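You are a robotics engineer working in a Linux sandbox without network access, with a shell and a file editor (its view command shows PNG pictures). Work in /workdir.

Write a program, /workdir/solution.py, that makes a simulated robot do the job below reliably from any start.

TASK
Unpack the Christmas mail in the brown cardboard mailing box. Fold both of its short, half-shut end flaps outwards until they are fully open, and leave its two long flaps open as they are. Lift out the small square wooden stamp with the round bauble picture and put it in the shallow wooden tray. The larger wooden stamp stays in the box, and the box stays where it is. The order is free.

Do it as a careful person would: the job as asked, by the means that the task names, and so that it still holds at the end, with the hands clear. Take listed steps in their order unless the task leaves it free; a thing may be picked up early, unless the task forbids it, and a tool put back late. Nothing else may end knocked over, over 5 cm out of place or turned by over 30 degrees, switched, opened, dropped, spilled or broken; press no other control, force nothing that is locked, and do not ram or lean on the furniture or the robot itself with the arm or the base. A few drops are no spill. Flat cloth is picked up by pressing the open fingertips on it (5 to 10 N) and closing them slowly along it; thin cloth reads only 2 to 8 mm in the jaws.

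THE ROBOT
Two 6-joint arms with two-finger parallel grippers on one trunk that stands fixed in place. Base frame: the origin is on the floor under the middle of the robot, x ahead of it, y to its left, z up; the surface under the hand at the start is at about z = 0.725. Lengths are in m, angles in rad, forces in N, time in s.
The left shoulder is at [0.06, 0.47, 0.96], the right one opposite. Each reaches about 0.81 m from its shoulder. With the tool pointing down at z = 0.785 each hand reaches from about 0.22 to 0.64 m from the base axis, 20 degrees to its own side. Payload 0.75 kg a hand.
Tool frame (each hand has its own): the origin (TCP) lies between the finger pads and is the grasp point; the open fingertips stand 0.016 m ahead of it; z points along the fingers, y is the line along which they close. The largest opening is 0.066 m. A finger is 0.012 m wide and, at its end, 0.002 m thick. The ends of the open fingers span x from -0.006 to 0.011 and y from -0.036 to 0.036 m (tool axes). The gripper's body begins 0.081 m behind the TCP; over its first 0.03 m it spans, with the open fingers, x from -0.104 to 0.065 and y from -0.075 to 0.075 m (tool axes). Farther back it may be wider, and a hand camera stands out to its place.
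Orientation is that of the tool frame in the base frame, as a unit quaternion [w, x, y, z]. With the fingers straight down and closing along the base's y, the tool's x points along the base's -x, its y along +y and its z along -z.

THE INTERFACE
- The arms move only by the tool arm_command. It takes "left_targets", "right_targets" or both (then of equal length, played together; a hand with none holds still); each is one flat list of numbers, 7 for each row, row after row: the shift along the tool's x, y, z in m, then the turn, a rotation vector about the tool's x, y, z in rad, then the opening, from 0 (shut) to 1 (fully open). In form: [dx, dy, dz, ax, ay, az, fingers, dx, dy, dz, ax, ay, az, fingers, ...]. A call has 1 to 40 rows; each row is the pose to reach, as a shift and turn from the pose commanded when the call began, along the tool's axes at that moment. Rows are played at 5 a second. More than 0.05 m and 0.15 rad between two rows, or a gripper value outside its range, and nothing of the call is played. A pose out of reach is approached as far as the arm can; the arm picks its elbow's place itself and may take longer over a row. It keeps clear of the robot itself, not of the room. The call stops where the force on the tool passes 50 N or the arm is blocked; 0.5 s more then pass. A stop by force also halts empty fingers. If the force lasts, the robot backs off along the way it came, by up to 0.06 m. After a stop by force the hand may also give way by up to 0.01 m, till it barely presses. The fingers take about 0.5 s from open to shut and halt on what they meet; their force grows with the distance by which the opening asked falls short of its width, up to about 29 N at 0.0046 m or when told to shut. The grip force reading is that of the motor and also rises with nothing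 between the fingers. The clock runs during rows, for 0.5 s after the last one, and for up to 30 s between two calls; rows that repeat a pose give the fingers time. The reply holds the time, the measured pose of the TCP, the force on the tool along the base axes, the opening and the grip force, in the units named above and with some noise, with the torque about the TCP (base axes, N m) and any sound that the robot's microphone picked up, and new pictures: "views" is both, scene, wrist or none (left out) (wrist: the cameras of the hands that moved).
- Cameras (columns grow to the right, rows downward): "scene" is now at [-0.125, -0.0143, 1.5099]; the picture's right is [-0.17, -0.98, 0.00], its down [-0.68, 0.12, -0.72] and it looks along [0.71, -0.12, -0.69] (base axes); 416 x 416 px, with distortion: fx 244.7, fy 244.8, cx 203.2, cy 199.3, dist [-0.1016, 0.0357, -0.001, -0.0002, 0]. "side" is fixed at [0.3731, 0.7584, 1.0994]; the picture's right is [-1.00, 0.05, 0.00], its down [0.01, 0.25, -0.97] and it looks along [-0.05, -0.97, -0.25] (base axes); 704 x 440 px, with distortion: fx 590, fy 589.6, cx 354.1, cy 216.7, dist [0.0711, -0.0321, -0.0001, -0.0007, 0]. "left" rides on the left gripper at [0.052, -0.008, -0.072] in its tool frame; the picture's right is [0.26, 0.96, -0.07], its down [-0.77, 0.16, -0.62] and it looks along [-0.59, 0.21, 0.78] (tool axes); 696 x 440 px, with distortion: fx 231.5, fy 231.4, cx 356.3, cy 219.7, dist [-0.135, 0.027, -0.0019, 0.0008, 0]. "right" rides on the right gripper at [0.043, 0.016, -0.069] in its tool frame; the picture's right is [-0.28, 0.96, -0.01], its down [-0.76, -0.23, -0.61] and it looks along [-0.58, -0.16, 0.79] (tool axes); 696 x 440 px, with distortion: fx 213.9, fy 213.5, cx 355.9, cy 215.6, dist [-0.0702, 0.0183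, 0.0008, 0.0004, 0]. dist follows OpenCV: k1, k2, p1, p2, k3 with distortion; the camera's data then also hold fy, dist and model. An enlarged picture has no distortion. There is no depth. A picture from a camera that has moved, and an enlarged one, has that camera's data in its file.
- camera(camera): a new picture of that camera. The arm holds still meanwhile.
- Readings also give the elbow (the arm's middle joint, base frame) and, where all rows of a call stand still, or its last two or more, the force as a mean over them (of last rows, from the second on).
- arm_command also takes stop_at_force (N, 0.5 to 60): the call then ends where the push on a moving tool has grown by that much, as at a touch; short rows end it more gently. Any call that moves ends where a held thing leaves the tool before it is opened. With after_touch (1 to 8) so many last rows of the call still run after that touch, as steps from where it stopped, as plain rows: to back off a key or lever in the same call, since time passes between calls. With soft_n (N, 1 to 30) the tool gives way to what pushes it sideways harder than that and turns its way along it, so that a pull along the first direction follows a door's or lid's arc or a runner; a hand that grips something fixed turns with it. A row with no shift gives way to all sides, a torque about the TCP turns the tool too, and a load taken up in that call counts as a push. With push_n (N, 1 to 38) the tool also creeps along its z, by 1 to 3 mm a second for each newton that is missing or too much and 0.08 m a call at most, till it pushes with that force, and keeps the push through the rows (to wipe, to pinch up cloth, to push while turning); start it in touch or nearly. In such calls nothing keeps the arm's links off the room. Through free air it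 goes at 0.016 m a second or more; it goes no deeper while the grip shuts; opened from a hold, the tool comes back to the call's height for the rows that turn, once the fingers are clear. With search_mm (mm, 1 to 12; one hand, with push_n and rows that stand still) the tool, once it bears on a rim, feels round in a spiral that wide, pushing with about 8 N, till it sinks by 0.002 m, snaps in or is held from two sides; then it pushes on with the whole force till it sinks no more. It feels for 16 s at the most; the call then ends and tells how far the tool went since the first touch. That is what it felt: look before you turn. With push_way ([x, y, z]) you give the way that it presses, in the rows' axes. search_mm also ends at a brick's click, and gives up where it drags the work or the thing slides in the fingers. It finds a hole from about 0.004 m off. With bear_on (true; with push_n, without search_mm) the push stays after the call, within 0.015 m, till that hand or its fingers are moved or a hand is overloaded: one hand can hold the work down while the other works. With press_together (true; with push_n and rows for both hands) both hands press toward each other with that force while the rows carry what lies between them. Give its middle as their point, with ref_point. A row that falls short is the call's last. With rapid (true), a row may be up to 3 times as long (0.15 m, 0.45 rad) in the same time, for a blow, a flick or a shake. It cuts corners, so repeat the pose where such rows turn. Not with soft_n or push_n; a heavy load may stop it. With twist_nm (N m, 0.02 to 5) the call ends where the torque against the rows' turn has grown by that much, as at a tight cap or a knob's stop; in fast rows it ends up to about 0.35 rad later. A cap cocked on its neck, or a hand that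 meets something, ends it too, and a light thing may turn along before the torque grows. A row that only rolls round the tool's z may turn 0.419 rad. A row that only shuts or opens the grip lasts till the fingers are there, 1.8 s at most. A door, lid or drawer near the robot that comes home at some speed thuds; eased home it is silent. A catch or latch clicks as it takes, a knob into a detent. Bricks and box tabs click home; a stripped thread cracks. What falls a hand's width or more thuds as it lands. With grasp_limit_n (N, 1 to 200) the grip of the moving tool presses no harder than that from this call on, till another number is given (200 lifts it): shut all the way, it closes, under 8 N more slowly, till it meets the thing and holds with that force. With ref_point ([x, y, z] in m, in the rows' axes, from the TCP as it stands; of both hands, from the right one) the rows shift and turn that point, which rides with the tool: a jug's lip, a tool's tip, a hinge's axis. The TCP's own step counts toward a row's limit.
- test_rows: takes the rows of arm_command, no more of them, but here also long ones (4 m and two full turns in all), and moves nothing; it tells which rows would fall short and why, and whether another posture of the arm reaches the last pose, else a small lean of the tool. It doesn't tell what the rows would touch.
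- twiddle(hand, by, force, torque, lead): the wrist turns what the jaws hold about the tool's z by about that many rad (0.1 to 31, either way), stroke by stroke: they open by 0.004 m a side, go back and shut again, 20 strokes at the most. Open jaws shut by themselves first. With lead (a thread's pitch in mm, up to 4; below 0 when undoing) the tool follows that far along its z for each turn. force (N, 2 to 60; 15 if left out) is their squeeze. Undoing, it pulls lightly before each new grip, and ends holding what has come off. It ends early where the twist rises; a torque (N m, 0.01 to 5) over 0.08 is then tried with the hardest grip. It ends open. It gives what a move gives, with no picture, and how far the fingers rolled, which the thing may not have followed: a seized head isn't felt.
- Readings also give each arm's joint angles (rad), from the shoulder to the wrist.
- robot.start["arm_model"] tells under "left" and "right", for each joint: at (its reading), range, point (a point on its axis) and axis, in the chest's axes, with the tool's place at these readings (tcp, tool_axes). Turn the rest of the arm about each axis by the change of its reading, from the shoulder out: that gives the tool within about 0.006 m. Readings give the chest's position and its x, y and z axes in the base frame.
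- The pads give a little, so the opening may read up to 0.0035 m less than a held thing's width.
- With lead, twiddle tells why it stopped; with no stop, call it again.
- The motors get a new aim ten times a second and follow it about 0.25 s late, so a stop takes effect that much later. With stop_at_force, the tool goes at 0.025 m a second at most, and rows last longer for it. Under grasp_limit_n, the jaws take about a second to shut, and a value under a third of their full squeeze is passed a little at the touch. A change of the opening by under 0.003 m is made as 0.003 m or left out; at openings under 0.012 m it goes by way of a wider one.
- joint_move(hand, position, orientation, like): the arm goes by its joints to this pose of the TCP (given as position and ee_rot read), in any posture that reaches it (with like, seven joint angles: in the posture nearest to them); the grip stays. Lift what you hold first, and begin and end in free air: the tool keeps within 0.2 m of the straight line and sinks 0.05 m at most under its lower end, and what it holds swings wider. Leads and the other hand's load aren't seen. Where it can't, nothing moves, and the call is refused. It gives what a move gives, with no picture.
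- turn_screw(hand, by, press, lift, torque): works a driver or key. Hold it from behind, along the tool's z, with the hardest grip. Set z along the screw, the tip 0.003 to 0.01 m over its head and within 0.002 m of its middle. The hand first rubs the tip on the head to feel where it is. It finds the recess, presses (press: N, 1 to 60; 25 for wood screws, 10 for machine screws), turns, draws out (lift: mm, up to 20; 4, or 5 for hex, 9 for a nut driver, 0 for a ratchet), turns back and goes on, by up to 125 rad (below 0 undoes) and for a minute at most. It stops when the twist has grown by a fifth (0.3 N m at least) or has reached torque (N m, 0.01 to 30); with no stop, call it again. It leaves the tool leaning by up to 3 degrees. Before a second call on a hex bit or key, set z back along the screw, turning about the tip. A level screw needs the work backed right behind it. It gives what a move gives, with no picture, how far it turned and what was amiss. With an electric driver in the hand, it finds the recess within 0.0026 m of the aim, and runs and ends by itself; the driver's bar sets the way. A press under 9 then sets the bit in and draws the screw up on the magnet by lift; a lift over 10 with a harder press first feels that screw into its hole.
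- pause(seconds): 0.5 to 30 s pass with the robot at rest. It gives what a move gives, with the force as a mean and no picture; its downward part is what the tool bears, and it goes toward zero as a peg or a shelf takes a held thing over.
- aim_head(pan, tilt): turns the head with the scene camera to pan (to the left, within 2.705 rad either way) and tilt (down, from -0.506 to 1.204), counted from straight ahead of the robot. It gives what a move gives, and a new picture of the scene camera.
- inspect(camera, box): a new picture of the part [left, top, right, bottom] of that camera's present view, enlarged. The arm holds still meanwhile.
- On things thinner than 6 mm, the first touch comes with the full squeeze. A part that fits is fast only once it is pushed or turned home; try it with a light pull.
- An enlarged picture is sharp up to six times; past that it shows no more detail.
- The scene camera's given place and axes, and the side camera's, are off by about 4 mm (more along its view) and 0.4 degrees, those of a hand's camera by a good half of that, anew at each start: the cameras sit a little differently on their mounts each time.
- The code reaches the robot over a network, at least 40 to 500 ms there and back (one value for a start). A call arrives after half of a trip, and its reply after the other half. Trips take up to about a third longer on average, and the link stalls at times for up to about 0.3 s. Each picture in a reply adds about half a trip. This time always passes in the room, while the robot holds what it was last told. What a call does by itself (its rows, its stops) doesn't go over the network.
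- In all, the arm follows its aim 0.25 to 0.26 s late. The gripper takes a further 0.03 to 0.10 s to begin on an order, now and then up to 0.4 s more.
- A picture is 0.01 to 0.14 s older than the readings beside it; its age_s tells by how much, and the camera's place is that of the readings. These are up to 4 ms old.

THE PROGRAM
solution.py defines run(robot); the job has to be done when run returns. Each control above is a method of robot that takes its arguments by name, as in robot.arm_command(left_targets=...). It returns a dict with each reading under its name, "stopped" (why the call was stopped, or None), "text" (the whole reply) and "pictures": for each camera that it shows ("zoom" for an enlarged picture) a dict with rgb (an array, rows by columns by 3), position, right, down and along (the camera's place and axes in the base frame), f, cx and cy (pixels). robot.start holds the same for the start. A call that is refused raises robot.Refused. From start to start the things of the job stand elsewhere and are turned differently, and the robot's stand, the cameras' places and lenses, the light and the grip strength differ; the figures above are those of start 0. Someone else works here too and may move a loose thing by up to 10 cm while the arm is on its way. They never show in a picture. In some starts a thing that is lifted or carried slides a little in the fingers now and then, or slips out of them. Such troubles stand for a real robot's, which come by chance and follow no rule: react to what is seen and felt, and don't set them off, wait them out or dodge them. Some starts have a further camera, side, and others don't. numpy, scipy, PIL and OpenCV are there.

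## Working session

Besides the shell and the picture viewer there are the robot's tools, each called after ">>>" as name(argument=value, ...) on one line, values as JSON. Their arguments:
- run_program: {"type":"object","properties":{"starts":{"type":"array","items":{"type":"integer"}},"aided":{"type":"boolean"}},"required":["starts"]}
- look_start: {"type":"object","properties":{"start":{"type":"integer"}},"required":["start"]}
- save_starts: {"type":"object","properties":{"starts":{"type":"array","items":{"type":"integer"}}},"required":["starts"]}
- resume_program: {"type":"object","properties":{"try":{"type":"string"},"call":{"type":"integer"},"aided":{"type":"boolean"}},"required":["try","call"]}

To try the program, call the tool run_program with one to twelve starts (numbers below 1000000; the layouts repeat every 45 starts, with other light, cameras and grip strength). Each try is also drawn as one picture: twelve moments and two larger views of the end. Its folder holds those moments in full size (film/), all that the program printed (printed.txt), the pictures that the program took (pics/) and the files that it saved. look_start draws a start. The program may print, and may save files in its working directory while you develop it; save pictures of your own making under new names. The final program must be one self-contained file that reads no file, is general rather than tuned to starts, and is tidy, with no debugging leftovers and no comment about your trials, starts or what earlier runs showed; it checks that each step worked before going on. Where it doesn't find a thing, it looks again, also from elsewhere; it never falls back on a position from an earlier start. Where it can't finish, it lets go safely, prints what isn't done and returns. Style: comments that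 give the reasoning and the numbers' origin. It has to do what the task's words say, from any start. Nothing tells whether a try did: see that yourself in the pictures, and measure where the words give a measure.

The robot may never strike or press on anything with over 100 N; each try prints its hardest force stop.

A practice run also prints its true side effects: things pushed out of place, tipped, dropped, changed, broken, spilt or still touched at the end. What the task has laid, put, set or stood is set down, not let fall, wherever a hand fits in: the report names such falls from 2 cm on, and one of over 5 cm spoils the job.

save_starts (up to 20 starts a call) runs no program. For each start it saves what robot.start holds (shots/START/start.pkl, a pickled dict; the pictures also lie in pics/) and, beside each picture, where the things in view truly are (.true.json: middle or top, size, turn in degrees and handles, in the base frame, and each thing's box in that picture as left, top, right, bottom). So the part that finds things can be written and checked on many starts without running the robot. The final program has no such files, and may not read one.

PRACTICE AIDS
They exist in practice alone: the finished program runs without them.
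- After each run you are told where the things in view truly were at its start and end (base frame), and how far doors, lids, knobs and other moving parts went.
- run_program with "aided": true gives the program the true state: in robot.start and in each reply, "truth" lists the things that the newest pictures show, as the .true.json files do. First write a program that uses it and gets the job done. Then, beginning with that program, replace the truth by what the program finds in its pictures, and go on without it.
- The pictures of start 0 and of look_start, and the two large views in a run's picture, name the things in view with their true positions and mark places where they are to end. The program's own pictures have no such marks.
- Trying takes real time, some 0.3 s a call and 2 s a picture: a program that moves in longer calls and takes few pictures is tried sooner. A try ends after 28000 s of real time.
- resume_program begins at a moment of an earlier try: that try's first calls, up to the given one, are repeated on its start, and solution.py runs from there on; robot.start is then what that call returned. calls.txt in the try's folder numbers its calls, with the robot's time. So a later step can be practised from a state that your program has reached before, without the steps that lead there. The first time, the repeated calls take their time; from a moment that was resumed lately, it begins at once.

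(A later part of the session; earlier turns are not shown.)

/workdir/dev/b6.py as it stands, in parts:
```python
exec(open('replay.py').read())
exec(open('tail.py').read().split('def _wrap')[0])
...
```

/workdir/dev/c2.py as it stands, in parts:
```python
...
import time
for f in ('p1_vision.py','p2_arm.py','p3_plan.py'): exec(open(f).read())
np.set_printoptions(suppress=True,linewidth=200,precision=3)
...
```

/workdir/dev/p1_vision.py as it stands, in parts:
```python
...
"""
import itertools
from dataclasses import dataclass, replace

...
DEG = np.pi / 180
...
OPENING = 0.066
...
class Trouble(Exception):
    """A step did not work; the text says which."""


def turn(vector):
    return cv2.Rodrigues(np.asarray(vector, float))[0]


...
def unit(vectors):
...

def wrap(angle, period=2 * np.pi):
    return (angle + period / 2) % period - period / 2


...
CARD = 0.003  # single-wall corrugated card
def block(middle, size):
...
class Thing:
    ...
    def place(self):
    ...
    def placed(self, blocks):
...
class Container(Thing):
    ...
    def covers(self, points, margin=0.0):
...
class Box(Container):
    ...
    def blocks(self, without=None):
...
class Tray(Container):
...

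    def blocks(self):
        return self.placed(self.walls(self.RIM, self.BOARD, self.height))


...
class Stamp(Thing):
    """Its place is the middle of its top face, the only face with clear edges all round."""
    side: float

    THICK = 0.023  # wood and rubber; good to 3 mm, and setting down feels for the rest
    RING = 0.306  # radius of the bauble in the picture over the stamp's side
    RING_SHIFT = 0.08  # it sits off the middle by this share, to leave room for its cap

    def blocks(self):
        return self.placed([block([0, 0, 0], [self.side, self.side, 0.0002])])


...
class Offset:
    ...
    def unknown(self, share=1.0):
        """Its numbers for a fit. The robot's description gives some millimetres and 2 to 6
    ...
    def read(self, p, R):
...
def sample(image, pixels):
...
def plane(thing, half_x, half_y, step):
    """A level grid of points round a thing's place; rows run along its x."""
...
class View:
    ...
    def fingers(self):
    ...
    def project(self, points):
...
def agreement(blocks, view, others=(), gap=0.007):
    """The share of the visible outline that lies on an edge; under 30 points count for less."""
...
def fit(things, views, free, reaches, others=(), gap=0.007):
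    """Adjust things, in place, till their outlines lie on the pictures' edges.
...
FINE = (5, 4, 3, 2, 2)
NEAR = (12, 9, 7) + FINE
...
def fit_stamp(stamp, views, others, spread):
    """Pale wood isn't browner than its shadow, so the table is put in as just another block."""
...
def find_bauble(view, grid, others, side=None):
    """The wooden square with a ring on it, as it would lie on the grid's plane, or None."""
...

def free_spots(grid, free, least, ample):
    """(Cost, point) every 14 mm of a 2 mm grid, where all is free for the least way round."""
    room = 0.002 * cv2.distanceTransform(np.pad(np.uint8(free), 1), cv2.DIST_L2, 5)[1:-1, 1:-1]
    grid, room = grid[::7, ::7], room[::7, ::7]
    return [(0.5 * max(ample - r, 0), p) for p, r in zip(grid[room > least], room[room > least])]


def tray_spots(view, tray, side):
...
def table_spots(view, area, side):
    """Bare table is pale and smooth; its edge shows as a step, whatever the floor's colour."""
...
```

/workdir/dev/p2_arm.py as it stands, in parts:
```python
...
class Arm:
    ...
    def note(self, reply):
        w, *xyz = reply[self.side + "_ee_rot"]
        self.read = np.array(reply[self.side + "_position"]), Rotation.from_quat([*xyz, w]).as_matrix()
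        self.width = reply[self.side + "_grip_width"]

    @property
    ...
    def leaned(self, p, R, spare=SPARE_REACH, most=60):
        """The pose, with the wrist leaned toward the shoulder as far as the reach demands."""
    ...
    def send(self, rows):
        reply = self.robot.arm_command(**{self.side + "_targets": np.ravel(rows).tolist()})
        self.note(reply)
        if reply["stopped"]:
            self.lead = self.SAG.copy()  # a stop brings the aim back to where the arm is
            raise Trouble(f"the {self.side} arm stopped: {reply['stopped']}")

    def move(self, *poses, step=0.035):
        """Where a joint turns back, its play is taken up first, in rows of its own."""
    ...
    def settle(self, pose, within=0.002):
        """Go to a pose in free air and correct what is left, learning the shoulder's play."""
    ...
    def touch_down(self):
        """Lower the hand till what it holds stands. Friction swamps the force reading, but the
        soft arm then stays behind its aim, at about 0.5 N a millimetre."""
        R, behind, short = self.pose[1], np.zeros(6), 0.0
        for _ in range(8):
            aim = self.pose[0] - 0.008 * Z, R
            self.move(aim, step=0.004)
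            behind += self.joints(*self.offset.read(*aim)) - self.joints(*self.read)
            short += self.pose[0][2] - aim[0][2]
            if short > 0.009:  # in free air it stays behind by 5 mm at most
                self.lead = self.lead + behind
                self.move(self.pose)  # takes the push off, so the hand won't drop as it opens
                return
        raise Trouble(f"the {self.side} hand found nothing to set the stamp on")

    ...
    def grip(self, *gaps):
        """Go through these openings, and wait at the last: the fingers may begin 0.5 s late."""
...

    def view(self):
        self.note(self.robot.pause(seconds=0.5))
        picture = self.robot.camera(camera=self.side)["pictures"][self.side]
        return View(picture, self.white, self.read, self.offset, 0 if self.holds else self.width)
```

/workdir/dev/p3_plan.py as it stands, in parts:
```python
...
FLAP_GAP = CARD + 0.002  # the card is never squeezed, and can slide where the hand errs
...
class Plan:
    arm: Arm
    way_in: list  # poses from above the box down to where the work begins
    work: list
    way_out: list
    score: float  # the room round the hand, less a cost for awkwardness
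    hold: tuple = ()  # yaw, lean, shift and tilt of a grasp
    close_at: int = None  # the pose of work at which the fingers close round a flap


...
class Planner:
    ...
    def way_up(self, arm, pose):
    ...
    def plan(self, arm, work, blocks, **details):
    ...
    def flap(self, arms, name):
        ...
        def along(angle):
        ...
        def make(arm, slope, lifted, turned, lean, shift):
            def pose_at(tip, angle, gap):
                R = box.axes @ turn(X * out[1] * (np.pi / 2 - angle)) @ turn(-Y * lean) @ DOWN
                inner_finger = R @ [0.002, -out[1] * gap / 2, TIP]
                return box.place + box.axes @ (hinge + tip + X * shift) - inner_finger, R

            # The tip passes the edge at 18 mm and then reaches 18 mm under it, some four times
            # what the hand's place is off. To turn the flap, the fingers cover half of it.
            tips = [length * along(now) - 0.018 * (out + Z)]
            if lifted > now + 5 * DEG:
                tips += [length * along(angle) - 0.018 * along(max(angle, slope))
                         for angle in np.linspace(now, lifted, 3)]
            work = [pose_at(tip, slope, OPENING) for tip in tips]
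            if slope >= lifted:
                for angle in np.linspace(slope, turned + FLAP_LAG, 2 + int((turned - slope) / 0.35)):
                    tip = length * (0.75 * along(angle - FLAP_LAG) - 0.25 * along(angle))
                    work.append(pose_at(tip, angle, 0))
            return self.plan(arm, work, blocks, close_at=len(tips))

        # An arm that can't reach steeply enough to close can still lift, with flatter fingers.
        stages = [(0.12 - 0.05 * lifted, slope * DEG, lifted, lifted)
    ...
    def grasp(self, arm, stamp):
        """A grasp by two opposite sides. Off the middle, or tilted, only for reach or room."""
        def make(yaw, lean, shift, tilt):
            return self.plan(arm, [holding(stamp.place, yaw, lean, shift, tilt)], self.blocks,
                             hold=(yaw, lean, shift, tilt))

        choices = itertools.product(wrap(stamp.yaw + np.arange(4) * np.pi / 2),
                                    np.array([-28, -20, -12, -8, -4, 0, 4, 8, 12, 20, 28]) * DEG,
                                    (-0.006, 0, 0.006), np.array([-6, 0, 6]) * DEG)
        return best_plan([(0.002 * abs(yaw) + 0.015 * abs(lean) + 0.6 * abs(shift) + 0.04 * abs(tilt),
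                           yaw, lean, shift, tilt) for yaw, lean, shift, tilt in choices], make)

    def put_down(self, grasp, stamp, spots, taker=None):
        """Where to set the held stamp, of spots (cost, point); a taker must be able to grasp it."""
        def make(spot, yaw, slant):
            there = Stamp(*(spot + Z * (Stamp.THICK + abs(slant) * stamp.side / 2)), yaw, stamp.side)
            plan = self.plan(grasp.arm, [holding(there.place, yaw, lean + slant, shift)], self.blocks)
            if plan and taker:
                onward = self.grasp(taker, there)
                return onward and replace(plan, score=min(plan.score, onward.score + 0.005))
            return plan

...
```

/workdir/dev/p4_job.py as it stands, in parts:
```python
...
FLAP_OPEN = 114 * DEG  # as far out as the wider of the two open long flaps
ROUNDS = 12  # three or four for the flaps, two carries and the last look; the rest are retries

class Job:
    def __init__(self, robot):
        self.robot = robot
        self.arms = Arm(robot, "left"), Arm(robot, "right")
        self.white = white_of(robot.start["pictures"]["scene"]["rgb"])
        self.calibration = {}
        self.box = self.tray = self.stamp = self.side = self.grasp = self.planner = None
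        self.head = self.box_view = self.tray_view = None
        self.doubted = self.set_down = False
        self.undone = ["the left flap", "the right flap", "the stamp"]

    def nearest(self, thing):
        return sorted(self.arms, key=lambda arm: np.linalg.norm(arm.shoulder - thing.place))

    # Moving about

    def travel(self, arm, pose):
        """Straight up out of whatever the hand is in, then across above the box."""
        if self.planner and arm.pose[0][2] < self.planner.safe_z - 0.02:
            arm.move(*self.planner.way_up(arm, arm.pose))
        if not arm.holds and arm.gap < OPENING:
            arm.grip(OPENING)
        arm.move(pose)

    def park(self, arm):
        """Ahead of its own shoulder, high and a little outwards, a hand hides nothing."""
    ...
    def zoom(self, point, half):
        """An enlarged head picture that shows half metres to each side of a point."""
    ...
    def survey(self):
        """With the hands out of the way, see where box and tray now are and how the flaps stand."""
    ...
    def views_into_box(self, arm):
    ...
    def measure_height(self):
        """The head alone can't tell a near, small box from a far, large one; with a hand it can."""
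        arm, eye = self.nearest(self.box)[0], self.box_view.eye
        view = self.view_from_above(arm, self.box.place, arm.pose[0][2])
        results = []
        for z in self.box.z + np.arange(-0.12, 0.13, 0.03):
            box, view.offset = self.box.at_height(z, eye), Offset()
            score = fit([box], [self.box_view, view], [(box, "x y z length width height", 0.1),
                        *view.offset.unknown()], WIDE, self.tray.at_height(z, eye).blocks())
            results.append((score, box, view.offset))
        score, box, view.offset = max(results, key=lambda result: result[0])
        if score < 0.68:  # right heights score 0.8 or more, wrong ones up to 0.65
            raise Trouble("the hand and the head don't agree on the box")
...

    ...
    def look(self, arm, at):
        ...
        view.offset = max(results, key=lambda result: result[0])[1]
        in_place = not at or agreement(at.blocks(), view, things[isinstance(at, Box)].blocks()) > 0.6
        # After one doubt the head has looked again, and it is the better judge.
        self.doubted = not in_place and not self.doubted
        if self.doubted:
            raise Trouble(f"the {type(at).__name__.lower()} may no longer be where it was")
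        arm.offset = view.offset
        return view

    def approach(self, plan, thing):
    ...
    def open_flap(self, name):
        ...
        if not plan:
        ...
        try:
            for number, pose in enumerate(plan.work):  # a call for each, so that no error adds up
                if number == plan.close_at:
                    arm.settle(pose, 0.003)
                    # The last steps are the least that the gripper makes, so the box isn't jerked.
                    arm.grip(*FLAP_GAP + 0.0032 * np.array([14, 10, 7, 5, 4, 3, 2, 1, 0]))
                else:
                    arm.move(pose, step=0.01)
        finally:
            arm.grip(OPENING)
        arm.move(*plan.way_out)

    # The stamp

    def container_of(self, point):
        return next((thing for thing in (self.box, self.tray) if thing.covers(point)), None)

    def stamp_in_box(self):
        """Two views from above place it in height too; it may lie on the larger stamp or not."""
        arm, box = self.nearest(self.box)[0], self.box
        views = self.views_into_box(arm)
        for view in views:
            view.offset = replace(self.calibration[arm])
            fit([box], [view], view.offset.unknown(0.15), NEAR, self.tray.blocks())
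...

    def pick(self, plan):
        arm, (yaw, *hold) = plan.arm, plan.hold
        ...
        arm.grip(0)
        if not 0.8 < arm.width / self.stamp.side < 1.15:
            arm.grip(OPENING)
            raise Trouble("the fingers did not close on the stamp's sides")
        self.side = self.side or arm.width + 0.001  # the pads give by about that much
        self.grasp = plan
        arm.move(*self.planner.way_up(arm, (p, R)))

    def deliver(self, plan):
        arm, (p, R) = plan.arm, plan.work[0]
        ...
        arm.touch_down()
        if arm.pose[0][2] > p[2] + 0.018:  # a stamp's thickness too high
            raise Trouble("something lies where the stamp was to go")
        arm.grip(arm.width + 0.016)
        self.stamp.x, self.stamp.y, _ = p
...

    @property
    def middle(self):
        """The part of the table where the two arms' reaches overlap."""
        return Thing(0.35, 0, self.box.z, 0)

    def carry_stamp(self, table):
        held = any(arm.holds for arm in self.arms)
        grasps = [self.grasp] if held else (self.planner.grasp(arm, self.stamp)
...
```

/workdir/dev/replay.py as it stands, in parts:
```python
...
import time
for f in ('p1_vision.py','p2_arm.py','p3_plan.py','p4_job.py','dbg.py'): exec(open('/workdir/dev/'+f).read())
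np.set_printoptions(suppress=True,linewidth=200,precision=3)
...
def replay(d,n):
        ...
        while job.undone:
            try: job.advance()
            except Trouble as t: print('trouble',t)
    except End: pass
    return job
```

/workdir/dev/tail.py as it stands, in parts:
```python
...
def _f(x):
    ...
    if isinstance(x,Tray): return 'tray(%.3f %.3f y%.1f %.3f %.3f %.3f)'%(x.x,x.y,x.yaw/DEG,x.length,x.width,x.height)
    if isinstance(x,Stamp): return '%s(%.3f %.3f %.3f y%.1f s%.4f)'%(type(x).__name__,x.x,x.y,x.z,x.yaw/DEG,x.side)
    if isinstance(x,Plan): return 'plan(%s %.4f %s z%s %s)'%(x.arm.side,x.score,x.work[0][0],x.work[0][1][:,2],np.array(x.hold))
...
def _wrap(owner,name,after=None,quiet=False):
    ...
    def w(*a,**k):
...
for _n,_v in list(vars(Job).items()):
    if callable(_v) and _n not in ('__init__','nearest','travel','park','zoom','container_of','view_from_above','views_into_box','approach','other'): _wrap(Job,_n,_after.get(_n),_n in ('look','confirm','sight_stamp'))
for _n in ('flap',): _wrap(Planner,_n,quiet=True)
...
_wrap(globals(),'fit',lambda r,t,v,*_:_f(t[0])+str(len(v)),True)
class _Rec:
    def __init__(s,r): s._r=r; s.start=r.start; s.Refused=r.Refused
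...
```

```bash
cd /workdir/dev; mkdir -p old2; cp p*.py old2/; python3 - <<'E'
import re
def sub(f,a,b):
    s=open(f).read(); assert s.count(a)==1,(f,a,s.count(a)); open(f,'w').write(s.replace(a,b))
sub('p1_vision.py','''    """A step did not work; the text says which."""
''','''    """A step did not work; the text says which."""


class Slip(Trouble):
    """The robot stopped since it no longer feels what was between the fingers."""
''')
sub('p2_arm.py','''        self.width = reply[self.side + "_grip_width"]
''','''        self.width, self.push_up = reply[self.side + "_grip_width"], reply[self.side + "_force"][2]
''')
sub('p2_arm.py','''            raise Trouble(f"the {self.side} arm stopped: {reply['stopped']}")
''','''            kind = Slip if "left the tool" in reply["stopped"] else Trouble
            raise kind(f"the {self.side} arm {reply['stopped']}")
''')
sub('p2_arm.py','''        """Lower the hand till what it holds stands. Friction swamps the force reading, but the
        soft arm then stays behind its aim, at about 0.5 N a millimetre."""
        R, behind, short = self.pose[1], np.zeros(6), 0.0
''','''        """Lower the hand till what it holds stands. Stretched out, the arm is soft and then
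        stays behind its aim; folded, it is stiff and the force rises. So both are added up."""
        R, behind, short = self.pose[1], np.zeros(6), 0.0
        friction = np.clip(self.push_up, 3, 10)  # what the joints alone show on the way down
''')
sub('p2_arm.py','''            if short > 0.009:  # in free air it stays behind by 5 mm at most
''','''            if 1000 * short + self.push_up - friction > 13:  # free air gives up to 9 mm and 2 N
''')
sub('p3_plan.py','''    close_at: int = None  # the pose of work at which the fingers close round a flap
''','''    closed: range = range(0)  # the poses of work at which the fingers are closed round a flap
''')
sub('p3_plan.py','''                    work.append(pose_at(tip, angle, 0))
            return self.plan(arm, work, blocks, close_at=len(tips))
''','''                    work.append(pose_at(tip, angle, 0))
                work.append(pose_at(tip + 0.015 * along(angle), angle, 0))  # draws off along it
            return self.plan(arm, work, blocks, closed=range(len(tips), len(work) - 1))
''')
sub('p4_job.py','''ROUNDS = 12  # three or four for the flaps, two carries and the last look; the rest are retries''',
'''ROUNDS = 24  # three or four for the flaps, two carries and the last look; the rest are retries''')
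sub('p4_job.py','''        self.doubted = self.set_down = False
''','''        self.doubts, self.set_down = set(), False
''')
sub('p4_job.py','''    # Moving about
''','''    def doubt(self, worried, worry):
        """Break a step off, but not twice running: the head has by then looked, and knows best."""
        if worried and worry not in self.doubts:
            self.doubts.add(worry)
            raise Trouble(worry)
        self.doubts.discard(worry)

    # Moving about
''')
sub('p4_job.py','''        in_place = not at or agreement(at.blocks(), view, things[isinstance(at, Box)].blocks()) > 0.6
        # After one doubt the head has looked again, and it is the better judge.
        self.doubted = not in_place and not self.doubted
        if self.doubted:
            raise Trouble(f"the {type(at).__name__.lower()} may no longer be where it was")
''','''        if at:
            seen, other = replace(at), things[isinstance(at, Box)]
            score = fit([seen], [view], [(seen, "x y length width height", 0.002)], FINE, other.blocks())
            self.doubt(score < 0.6, f"the {type(at).__name__.lower()} may have been moved")
''')
sub('p4_job.py','''        try:
            for number, pose in enumerate(plan.work):  # a call for each, so that no error adds up
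                if number == plan.close_at:
                    arm.settle(pose, 0.003)
                    # The last steps are the least that the gripper makes, so the box isn't jerked.
                    arm.grip(*FLAP_GAP + 0.0032 * np.array([14, 10, 7, 5, 4, 3, 2, 1, 0]))
                else:
                    arm.move(pose, step=0.01)
        finally:
            arm.grip(OPENING)
        arm.move(*plan.way_out)
''','''        try:
            for number, pose in enumerate(plan.work):  # a call for each, so that no error adds up
                for _ in range(4):
                    with contextlib.suppress(Slip):  # the loose card has only lost touch
                        self.flap_step(arm, pose, number in plan.closed)
                        break
        finally:
            arm.release()
        arm.move(*plan.way_out)

    @staticmethod
    def flap_step(arm, pose, closed):
        if not closed:
            arm.release()
        if closed and arm.width > FLAP_GAP + 0.003:
            arm.settle(pose, 0.003)
            # The last steps are the least that the gripper makes, so the box isn't jerked.
            gaps = FLAP_GAP + 0.0032 * np.array([14, 10, 7, 5, 4, 3, 2, 1, 0])
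            arm.grip(*gaps[gaps < arm.width])
        else:
            arm.move(pose, step=0.01)
''')
sub('p4_job.py','''        if not arm.holds and arm.gap < OPENING:
            arm.grip(OPENING)
''','''        if not arm.holds:
            arm.release()
''')
sub('p4_job.py','''            arm.grip(OPENING)
            raise Trouble("the fingers did not''','''            arm.release()
            raise Trouble("the fingers did not''')
sub('p2_arm.py','''    def view(self):''','''    def release(self):
        if self.gap < OPENING:
            self.grip(OPENING)

    def view(self):''')
sub('p4_job.py','''        if arm.pose[0][2] > p[2] + 0.018:  # a stamp's thickness too high
            raise Trouble("something lies where the stamp was to go")
''','''        too_high = arm.pose[0][2] > p[2] + 0.018  # by the thickness of another stamp
        self.doubt(too_high, "something may lie where the stamp was to go")
''')
sub('p1_vision.py','import itertools\n','import contextlib\nimport itertools\n')
E
python3 - <<'E'
import pickle,numpy as np
st,L=pickle.load(open('/workdir/runs/014_start104/rec.pkl','rb'))
print(L[25][2]['text'][:900])
import glob
# widths during closed turning
for d in sorted(glob.glob('/workdir/runs/014*'))+sorted(glob.glob('/workdir/runs/013*')):
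    st,L=pickle.load(open(d+'/rec.pkl','rb')); w=[]
    for n,k,r in L:
        if n=='arm_command':
            s='left' if 'left_targets' in k else 'right'
            if abs(k[s+'_targets'][-1]*.066-.005)<1e-4: w.append(round(r[s+'_grip_width']*1e3,1))
    print(d[-12:],w)
E
```

```text
t: 65.5
left_position: [0.5114, 0.255, 0.9169]
left_ee_rot: [0.041, -0.097, 0.951, 0.291]
left_force: [-0.3, 0.6, 0.5]
left_mean force: [-9.85, 7.99, 1.1]
left_torque: [-0.15, 0.0, -0.08]
left_grip_width: 0.0051
left_grip_force: 1.2
left_joint angles: [0.632, 0.805, 0.0, 0.911, -0.494, 1.765, 0.822]
left_elbow: [0.2682, 0.3179, 1.1249]
right_position: [0.3181, -0.5194, 1.099]
right_ee_rot: [0.003, 0.0, 1.0, 0.011]
right_force: [-3.4, 1.4, -4.9]
right_mean force: [-10.17, 3.23, -10.28]
right_torque: [-0.17, -0.39, -0.03]
right_grip_width: 0.066
right_grip_force: 0.0
right_joint angles: [-0.206, -0.314, 0.0, 1.768, 0.023, 1.686, -0.206]
right_elbow: [0.025, -0.463, 1.2638]
left joints allow a turn about the tool's z of: [3.84, -2.094]
chest position: [0.0001, -0.0002, 0.9599]
chest axes: [[1.0, 0.0, 0.0], [0.0, 1.0, 0.0], [0.0, 0.0, 1.0]]
head pan, tilt: [0.002, 0.901]
stopped in row 10 (l
014_start104 [5.1, 4.4, 4.4, 4.8, 5.1, 4.4, 4.4, 4.4]
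014_start106 [4.6, 4.3, 4.3, 4.3, 4.3, 5.0, 5.4, 5.6, 4.8, 4.9, 4.6]
014_start108 [6.1, 4.9, 5.3, 4.9, 4.9, 4.9, 4.6, 4.6, 4.9, 4.9, 5.3, 5.3, 5.3]
/014_start11 [5.8, 5.4, 5.4, 4.8, 5.8, 5.1, 6.1, 5.4, 5.4, 6.1, 4.8, 4.8, 4.5]
014_start116 [5.0, 4.5, 4.8, 4.3, 4.3, 4.3, 4.2, 5.7, 5.7, 4.1, 4.1, 4.3]
014_start120 [6.0, 6.0, 6.0, 6.0, 6.0, 4.3, 4.3, 4.5]
/014_start93 [4.2, 5.3, 3.6, 4.0, 5.7, 4.8, 4.8, 4.8, 4.6, 4.2, 4.2, 5.0, 5.3, 5.0]
/014_start96 [4.3, 4.1, 4.6, 4.6, 4.3, 4.6, 4.6, 4.1, 4.3, 4.3]
/014_start97 [4.7, 4.9, 4.4, 4.7, 4.4, 4.4, 4.2, 3.9]
/014_start98 [5.2, 4.4, 4.4, 4.8, 4.4, 4.1, 4.4, 4.8, 5.2, 5.2]
s/013_start0 [4.0, 4.0, 4.0, 4.3, 4.3, 4.3, 4.3, 4.3, 4.3, 4.7]
013_start104 [4.4, 4.4, 4.8, 4.8, 4.1, 4.4, 4.4]
/013_start11 [5.8, 5.8, 4.8, 4.8, 4.5, 5.8, 4.5, 4.8, 4.5, 4.5, 4.8, 4.8]
013_start110 [5.4, 5.4, 5.4, 4.9, 5.0, 4.4, 4.6, 4.4]
```

```bash
cd /workdir/dev; python3 - <<'E'
import re
def sub(f,a,b):
    s=open(f).read(); assert s.count(a)==1,(f,a,s.count(a)); open(f,'w').write(s.replace(a,b))
def between(f,a,b,new):
    s=open(f).read(); i=s.index(a); j=s.index(b,i) if b else len(s); open(f,'w').write(s[:i]+new+s[j:])
sub('p4_job.py','''            for number, pose in enumerate(plan.work):  # a call for each, so that no error adds up
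                for _ in range(4):
                    with contextlib.suppress(Slip):  # the loose card has only lost touch
                        self.flap_step(arm, pose, number in plan.closed)
''','''            for number in range(len(plan.work)):  # a call for each, so that no error adds up
                for _ in range(4):
                    with contextlib.suppress(Slip):  # the loose card has only lost touch
                        self.flap_step(plan, number)
''')
sub('p4_job.py','''    def flap_step(arm, pose, closed):
        if not closed:
            arm.release()
        if closed and arm.width > FLAP_GAP + 0.003:
''','''    def flap_step(plan, number):
        arm, pose = plan.arm, plan.work[number]
        if number not in plan.closed:
            arm.release()
        if number in plan.closed[:1] and arm.width > FLAP_GAP + 0.003:
''')
sub('p1_vision.py','''    side: float

    THICK''','''    side: float
    on_edge: bool = False  # as it may stand after a fall

    THICK''')
sub('p1_vision.py','''    def blocks(self):
        return self.placed([block([0, 0, 0], [self.side, self.side, 0.0002])])
''','''    @property
    def size(self):
        return np.roll([self.side, self.side, self.THICK], int(self.on_edge))

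    def blocks(self):
        return self.placed([block([0, 0, 0], [*self.size[:2], 0.0002])])
''')
sub('p1_vision.py','''def free_spots(''','''def outline_contrasts(view, grid, stamp, yaws):
    """For each yaw and each place on a 1 mm grid: how clearly the four sides of the stamp's top
    face show there. It is their geometric mean, so no side may be missing."""
    tone, contrasts = sample(view.tone, view.project(grid)), []
    window = plane(Thing(0, 0, 0, 0), 0.04, 0.04, 0.001)
    for yaw in yaws:
        local, product = window @ turn(Z * yaw), 1.0
        for axis, sign in itertools.product((0, 1), (-1, 1)):
            out = (sign * local[..., axis] - stamp.size[axis] / 2) / 0.002
            step = out * np.exp(-out ** 2) * (np.abs(local[..., 1 - axis]) < 0.42 * stamp.size[1 - axis])
            product *= np.linalg.norm(cv2.filter2D(tone, -1, step / step[step > 0].sum()), axis=2)
        contrasts.append(product ** 0.25)
    return np.array(contrasts)


def find_outline(views, grid, side, before=None):
    """A fallen stamp on the grid's plane, whichever face it shows: (contrast, stamp).

    What an earlier view already showed at a place is some other thing, and does not count.
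    """
    found, yaws = [], np.arange(0, 180, 6) * DEG
    for on_edge in (False, True):
        stamp = Stamp(0, 0, 0, 0, side, on_edge)
        top = grid + stamp.size[2] * Z
        score = np.min([outline_contrasts(view, top, stamp, yaws) for view in views], axis=0)
        if before:
            score -= cv2.dilate(outline_contrasts(before, top, stamp, yaws).max(0), np.ones((5, 5)))
        k, i, j = np.unravel_index(score.argmax(), score.shape)
        found.append((score[k, i, j], Stamp(*top[i, j], yaws[k], side, on_edge)))
    return best_of(found)


def free_spots(''')
sub('p1_vision.py','''def wrap(angle''','''def best_of(results):
    """Of tuples that begin with a score."""
    return max(results, key=lambda result: result[0])


def wrap(angle''')
s=open('p4_job.py').read().replace('max(results, key=lambda result: result[0])','best_of(results)'); open('p4_job.py','w').write(s)
between('p4_job.py','    def stamp_in_box(self):','    def pick(self, plan):','''    def stamp_in_box(self, any_face):
        """Two views from above place it in height too; it may lie on the larger stamp or not."""
        arm, box = self.nearest(self.box)[0], self.box
        views = self.views_into_box(arm)
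        for view in views:
            view.offset = replace(self.calibration[arm])
            fit([box], [view], view.offset.unknown(0.15), NEAR, self.tray.blocks())
        floor = plane(box, box.width / 2, box.length / 2, 0.001) + CARD * Z
        supports = floor + Stamp.THICK * Z, floor
        if any_face:
            found = [best_of(find_outline(views, grid, self.side) for grid in supports)[1]]
        else:
            found = (find_bauble(view, grid + Stamp.THICK * Z, box.blocks())
                     for grid in supports for view in views)
        results = [(fit_stamp(stamp, views, box.blocks(), {"z side": 0.005}), stamp)
                   for stamp in found if stamp]
        return results and best_of(results)[1]

    def top_at(self, point):
        """The place on the table, or on the tray's floor, under a point."""
        return Thing(*point[:2], self.box.z + Tray.BOARD * self.tray.covers(point), 0)

    def stamp_outside(self, any_face):
        """Look with the head where it last was, and then all round that place."""
        last = (self.stamp or self.box).place
        if any_face:
            contrast, stamp = best_of(
                find_outline([view], plane(self.top_at(point), 0.22, 0.25, 0.001), self.side, before)
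                for point, view, before in zip((self.middle.place, self.tray.place),
                                               (self.table_view, self.tray_view), self.views_before))
            return stamp if contrast > 0.5 else None
        for step in itertools.product((0, -0.18, 0.18), repeat=2):
            area = self.top_at(last[:2] + step)
            stamp = find_bauble(self.zoom(area.place + Stamp.THICK * Z, 0.14),
                                plane(area, 0.12, 0.12, 0.001) + Stamp.THICK * Z,
                                self.planner.blocks, self.side)
            if stamp and not self.box.covers(stamp.place):
                return stamp
        return None

    def locate_stamp(self):
        """By its picture; once it has fallen from a hand, failing that, by its outline."""
        looks = [(self.stamp_in_box, False), (self.stamp_outside, False)]
        if self.stamp and not self.box.covers(self.stamp.place):
            looks.reverse()
        if self.fallen:
            looks += [(self.stamp_outside, True), (self.stamp_in_box, True)]
        for look, any_face in looks:
            stamp = look(any_face)
            if stamp:
                self.stamp = stamp
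                return
        raise Trouble("the bauble stamp was not found")

    def sight_stamp(self, view):
        """Place the stamp as this hand sees it; its known size tells how far off it is."""
        old, grid = self.stamp, plane(self.stamp, 0.05, 0.05, 0.001)
        new = find_bauble(view, grid, self.planner.blocks, old.side)
        if self.fallen and not new:
            _, new = find_outline([view], grid - old.size[2] * Z, self.side)
        if not new or np.linalg.norm(new.place - old.place) > 0.02:
            raise Trouble("the stamp is no longer where it was")
        new.side = self.side or old.side
        fit_stamp(new, [view], self.planner.blocks, {"z": 0.005, "side": 0.0005 if self.side else 0.001})
        self.stamp = new

''')
sub('p4_job.py','''Thing(*point[:2], self.box.z + Tray.BOARD * self.tray.covers(point), 0)''','''Thing(*point[:2], self.box.z + Tray.BOARD * self.tray.covers([*point[:2], 0]), 0)''')
sub('p4_job.py','''        if not 0.8 < arm.width / self.stamp.side < 1.15:
''','''        if np.abs(arm.width - self.stamp.size[:2]).min() > 0.008:
''')
sub('p4_job.py','''        self.grasp = plan
''','''        self.grasp, self.views_before = plan, (self.table_view, self.tray_view)
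''')
sub('p4_job.py','''        self.head = self.box_view = self.tray_view = None
        self.doubts, self.set_down = set(), False
''','''        self.head = self.box_view = self.tray_view = self.table_view = self.views_before = None
        self.doubts, self.set_down, self.fallen = set(), False, False
''')
between('p4_job.py','    def deliver(self, plan):',None,'''    def deliver(self, plan, check=True):
        arm, (p, R) = plan.arm, plan.work[0]
        target = self.container_of(p)
        if target and check:
            self.approach(plan, target)
        else:
            self.travel(arm, plan.way_in[0])
        arm.move(*plan.way_in[1:], (p + 0.016 * Z, R))
        arm.touch_down()
        too_high = arm.pose[0][2] > p[2] + 0.018  # by the thickness of another stamp
        self.doubt(too_high and check, "something may lie where the stamp was to go")
        arm.grip(arm.width + 0.016)
        self.stamp.x, self.stamp.y, _ = p
        self.set_down = True
        arm.move(*self.planner.way_up(arm, arm.pose))

    def plan_delivery(self, grasp):
        """Into the tray if this hand reaches it, else onto the table for the other hand."""
        spots = [(cost + 0.1 * np.linalg.norm(p - self.tray.place), p)
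                 for cost, p in tray_spots(self.tray_view, self.tray, self.stamp.side)]
        plan = self.planner.put_down(grasp, self.stamp, spots)
        if not plan:
            spots = table_spots(self.table_view, self.middle, self.stamp.side)
            spots = [(cost + 0.03 * abs(p[1]), p) for cost, p in spots]
            plan = self.planner.put_down(grasp, self.stamp, spots, self.other(grasp.arm))
        return plan

    def carry_stamp(self):
        grasps = [self.grasp] if self.held else (self.planner.grasp(arm, self.stamp)
                                                 for arm in self.nearest(self.tray))
        for grasp in filter(None, grasps):
            delivery = self.plan_delivery(grasp)
            if delivery:
                break
        else:
            raise Trouble("no hand can take the stamp toward the tray")
        self.park(self.other(grasp.arm))
        try:
            if not self.held:
                self.pick(grasp)
            self.deliver(delivery)
        except Slip:
            self.stamp.x, self.stamp.y, _ = grasp.arm.pose[0]
            self.fallen = self.grasp is not None
            raise

    # The whole

    def advance(self):
        """Look at how things stand, and do the next thing that is still to do."""
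        self.survey()
        flaps = [name for name in ("left", "right") if getattr(self.box, name) < FLAP_OPEN]
        self.undone = [f"the {name} flap" for name in flaps] + ["the stamp"]
        if flaps and not self.held:
            self.open_flap(flaps[0])
            return
        self.table_view = self.zoom(self.middle.place, 0.28)
        if not self.held:
            self.locate_stamp()
        if self.set_down and self.tray.covers(self.stamp.place, -0.02):
            self.undone.remove("the stamp")
        else:
            self.carry_stamp()

    def clear_hands(self):
        """A stamp that is still held goes back to where it was taken from."""
        if self.held:
            self.deliver(self.grasp, check=False)
        for arm in self.arms:
            self.park(arm)

    def attempt(self, step):
        """Whether the step went through. A fit that runs wild ends in a numerical error."""
        try:
            step()
        except (Trouble, self.robot.Refused, ValueError, cv2.error) as trouble:
            print("Broke off:", trouble)
            return False
        return True


def run(robot):
    job = Job(robot)
    for _ in range(ROUNDS):
        job.attempt(job.advance)
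        if not job.undone:
            break
    if not any(job.attempt(job.clear_hands) for _ in range(3)):
        job.undone.append("clearing the hands")
    if job.undone:
        print("Not done:", ", ".join(job.undone))
    else:
        print("Done: both end flaps are open and the bauble stamp lies in the tray.")
''')
sub('p4_job.py','''    def doubt(self''','''    def other(self, arm):
        return self.arms[arm is self.arms[0]]

    @property
    def held(self):
        return any(arm.holds for arm in self.arms)

    @property
    def middle(self):
        """The part of the table where the two arms' reaches overlap."""
        return Thing(0.35, 0, self.box.z, 0)

    def doubt(self''')
sub('p3_plan.py','''            there = Stamp(*(spot + Z * (Stamp.THICK + abs(slant) * stamp.side / 2)), yaw, stamp.side)
''','''            top = spot + Z * (stamp.size[2] + abs(slant) * stamp.side / 2)
            there = Stamp(*top, yaw, stamp.side)
''')
sub('p3_plan.py','''        choices = itertools.product(wrap(stamp.yaw + np.arange(4) * np.pi / 2),
                                    np.array([-28, -20, -12, -8, -4, 0, 4, 8, 12, 20, 28]) * DEG,
''','''        leans = np.array([4, 8, 12, 20, 28, 36, 44]) * DEG
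        choices = itertools.product(wrap(stamp.yaw + np.arange(4) * np.pi / 2), (0, *leans, *-leans),
''')
sub('tail.py',"'approach','other')","'approach','other','doubt','top_at','attempt','flap_step')")
sub('tail.py',"""'%s(%.3f %.3f %.3f y%.1f s%.4f)'%(type(x).__name__,""","""'%s(%.3f %.3f %.3f y%.1f s%.4f)'%('Edge' if x.on_edge else 'Stamp',""")
sub('tail.py',"class _Rec:","_wrap(globals(),'find_outline',None,True)\nclass _Rec:")
sub('replay.py',"""            try: job.advance()
            except Trouble as t: print('trouble',t)
""","""            job.attempt(job.advance)
""")
E
cat > x_drop.py <<'E'


# practice only: let the stamp fall on purpose, to try the recovery
_deliver=Job.deliver; _drops=[3]; _fails=[0]
def _drop(self,plan,check=True):
    if not _drops[0] or not check: return _deliver(self,plan,check)
    _drops[0]-=1; arm=plan.arm
    rng=np.random.default_rng(int(abs(self.box.x)*1e7)+_drops[0])
    p,R=arm.pose; d=plan.way_in[0][0]-p; d[2]=0
    if self.box.covers(p):
        far=rng.uniform(0.02,0.10); d=unit(d)
        if rng.random()<.4: d=unit(d-1.5*Y); far=rng.uniform(.03,.08)
    else: far=np.linalg.norm(d)*rng.uniform(.2,1); d=unit(d)
    arm.move(arm.leaned(p+d*far,R))
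    arm.grip(arm.width+0.006); arm.grip(0)
    raise Slip('practice drop at %s'%np.round(arm.pose[0],3))
Job.deliver=_drop
_attempt=Job.attempt
def _att(self,step):
    ok=_attempt(self,step); _fails[0]+=not ok
    if _fails[0]>2+3-_drops[0]: self.undone=[]; print('GAVE UP'); return True
    return ok
Job.attempt=_att
E
./build.sh x_drop.py; python3 c2.py 0 1 2 3 4 5 6 7 8 9 2>&1 | tail -12 | cut -c1-200
```

```text
 0 | L50/50-121 l0 s0 r19; | L55/50-56 l0 s-12 r20; R79/50-121 l8 s0 r20; 1s
 1 | L55/50-121 l0 s0 r20; | L55/50-56 l0 s-12 r20; R84/50-121 l16 s-24 r14; 1s
 2 | L50/50-121 l0 s0 r20; | L50/50-76 l8 s12 r20; R94/50-121 l8 s-12 r20; 0s
 3 | L50/50-121 l0 s0 r20; | L50/50-66 l0 s0 r20; R99/50-121 l24 s-12 r20; 0s
 4 | L50/50-121 l8 s0 r17; | L40/60-60 l16 s12 r18; R93/50-121 l24 s-12 r20; 1s
 5 | L55/50-121 l8 s0 r13; | L55/50-56 l16 s0 r6; R94/50-121 l16 s-24 r17; 1s
 6 | L50/50-121 l0 s0 r18; | L50/50-56 l0 s0 r18; R89/50-121 l8 s0 r20; 1s
 7 | L50/50-121 l0 s0 r20; | L50/50-56 l16 s24 r16; R79/50-121 l24 s0 r20; 1s
 8 | L50/50-121 l0 s0 r18; | L55/50-66 l0 s-12 r20; R94/50-121 l16 s-12 r20; 1s
 9 | L50/50-121 l0 s0 r20; | L50/50-56 l0 s0 r20; R89/50-121 l8 s-24 r20; 1s
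```

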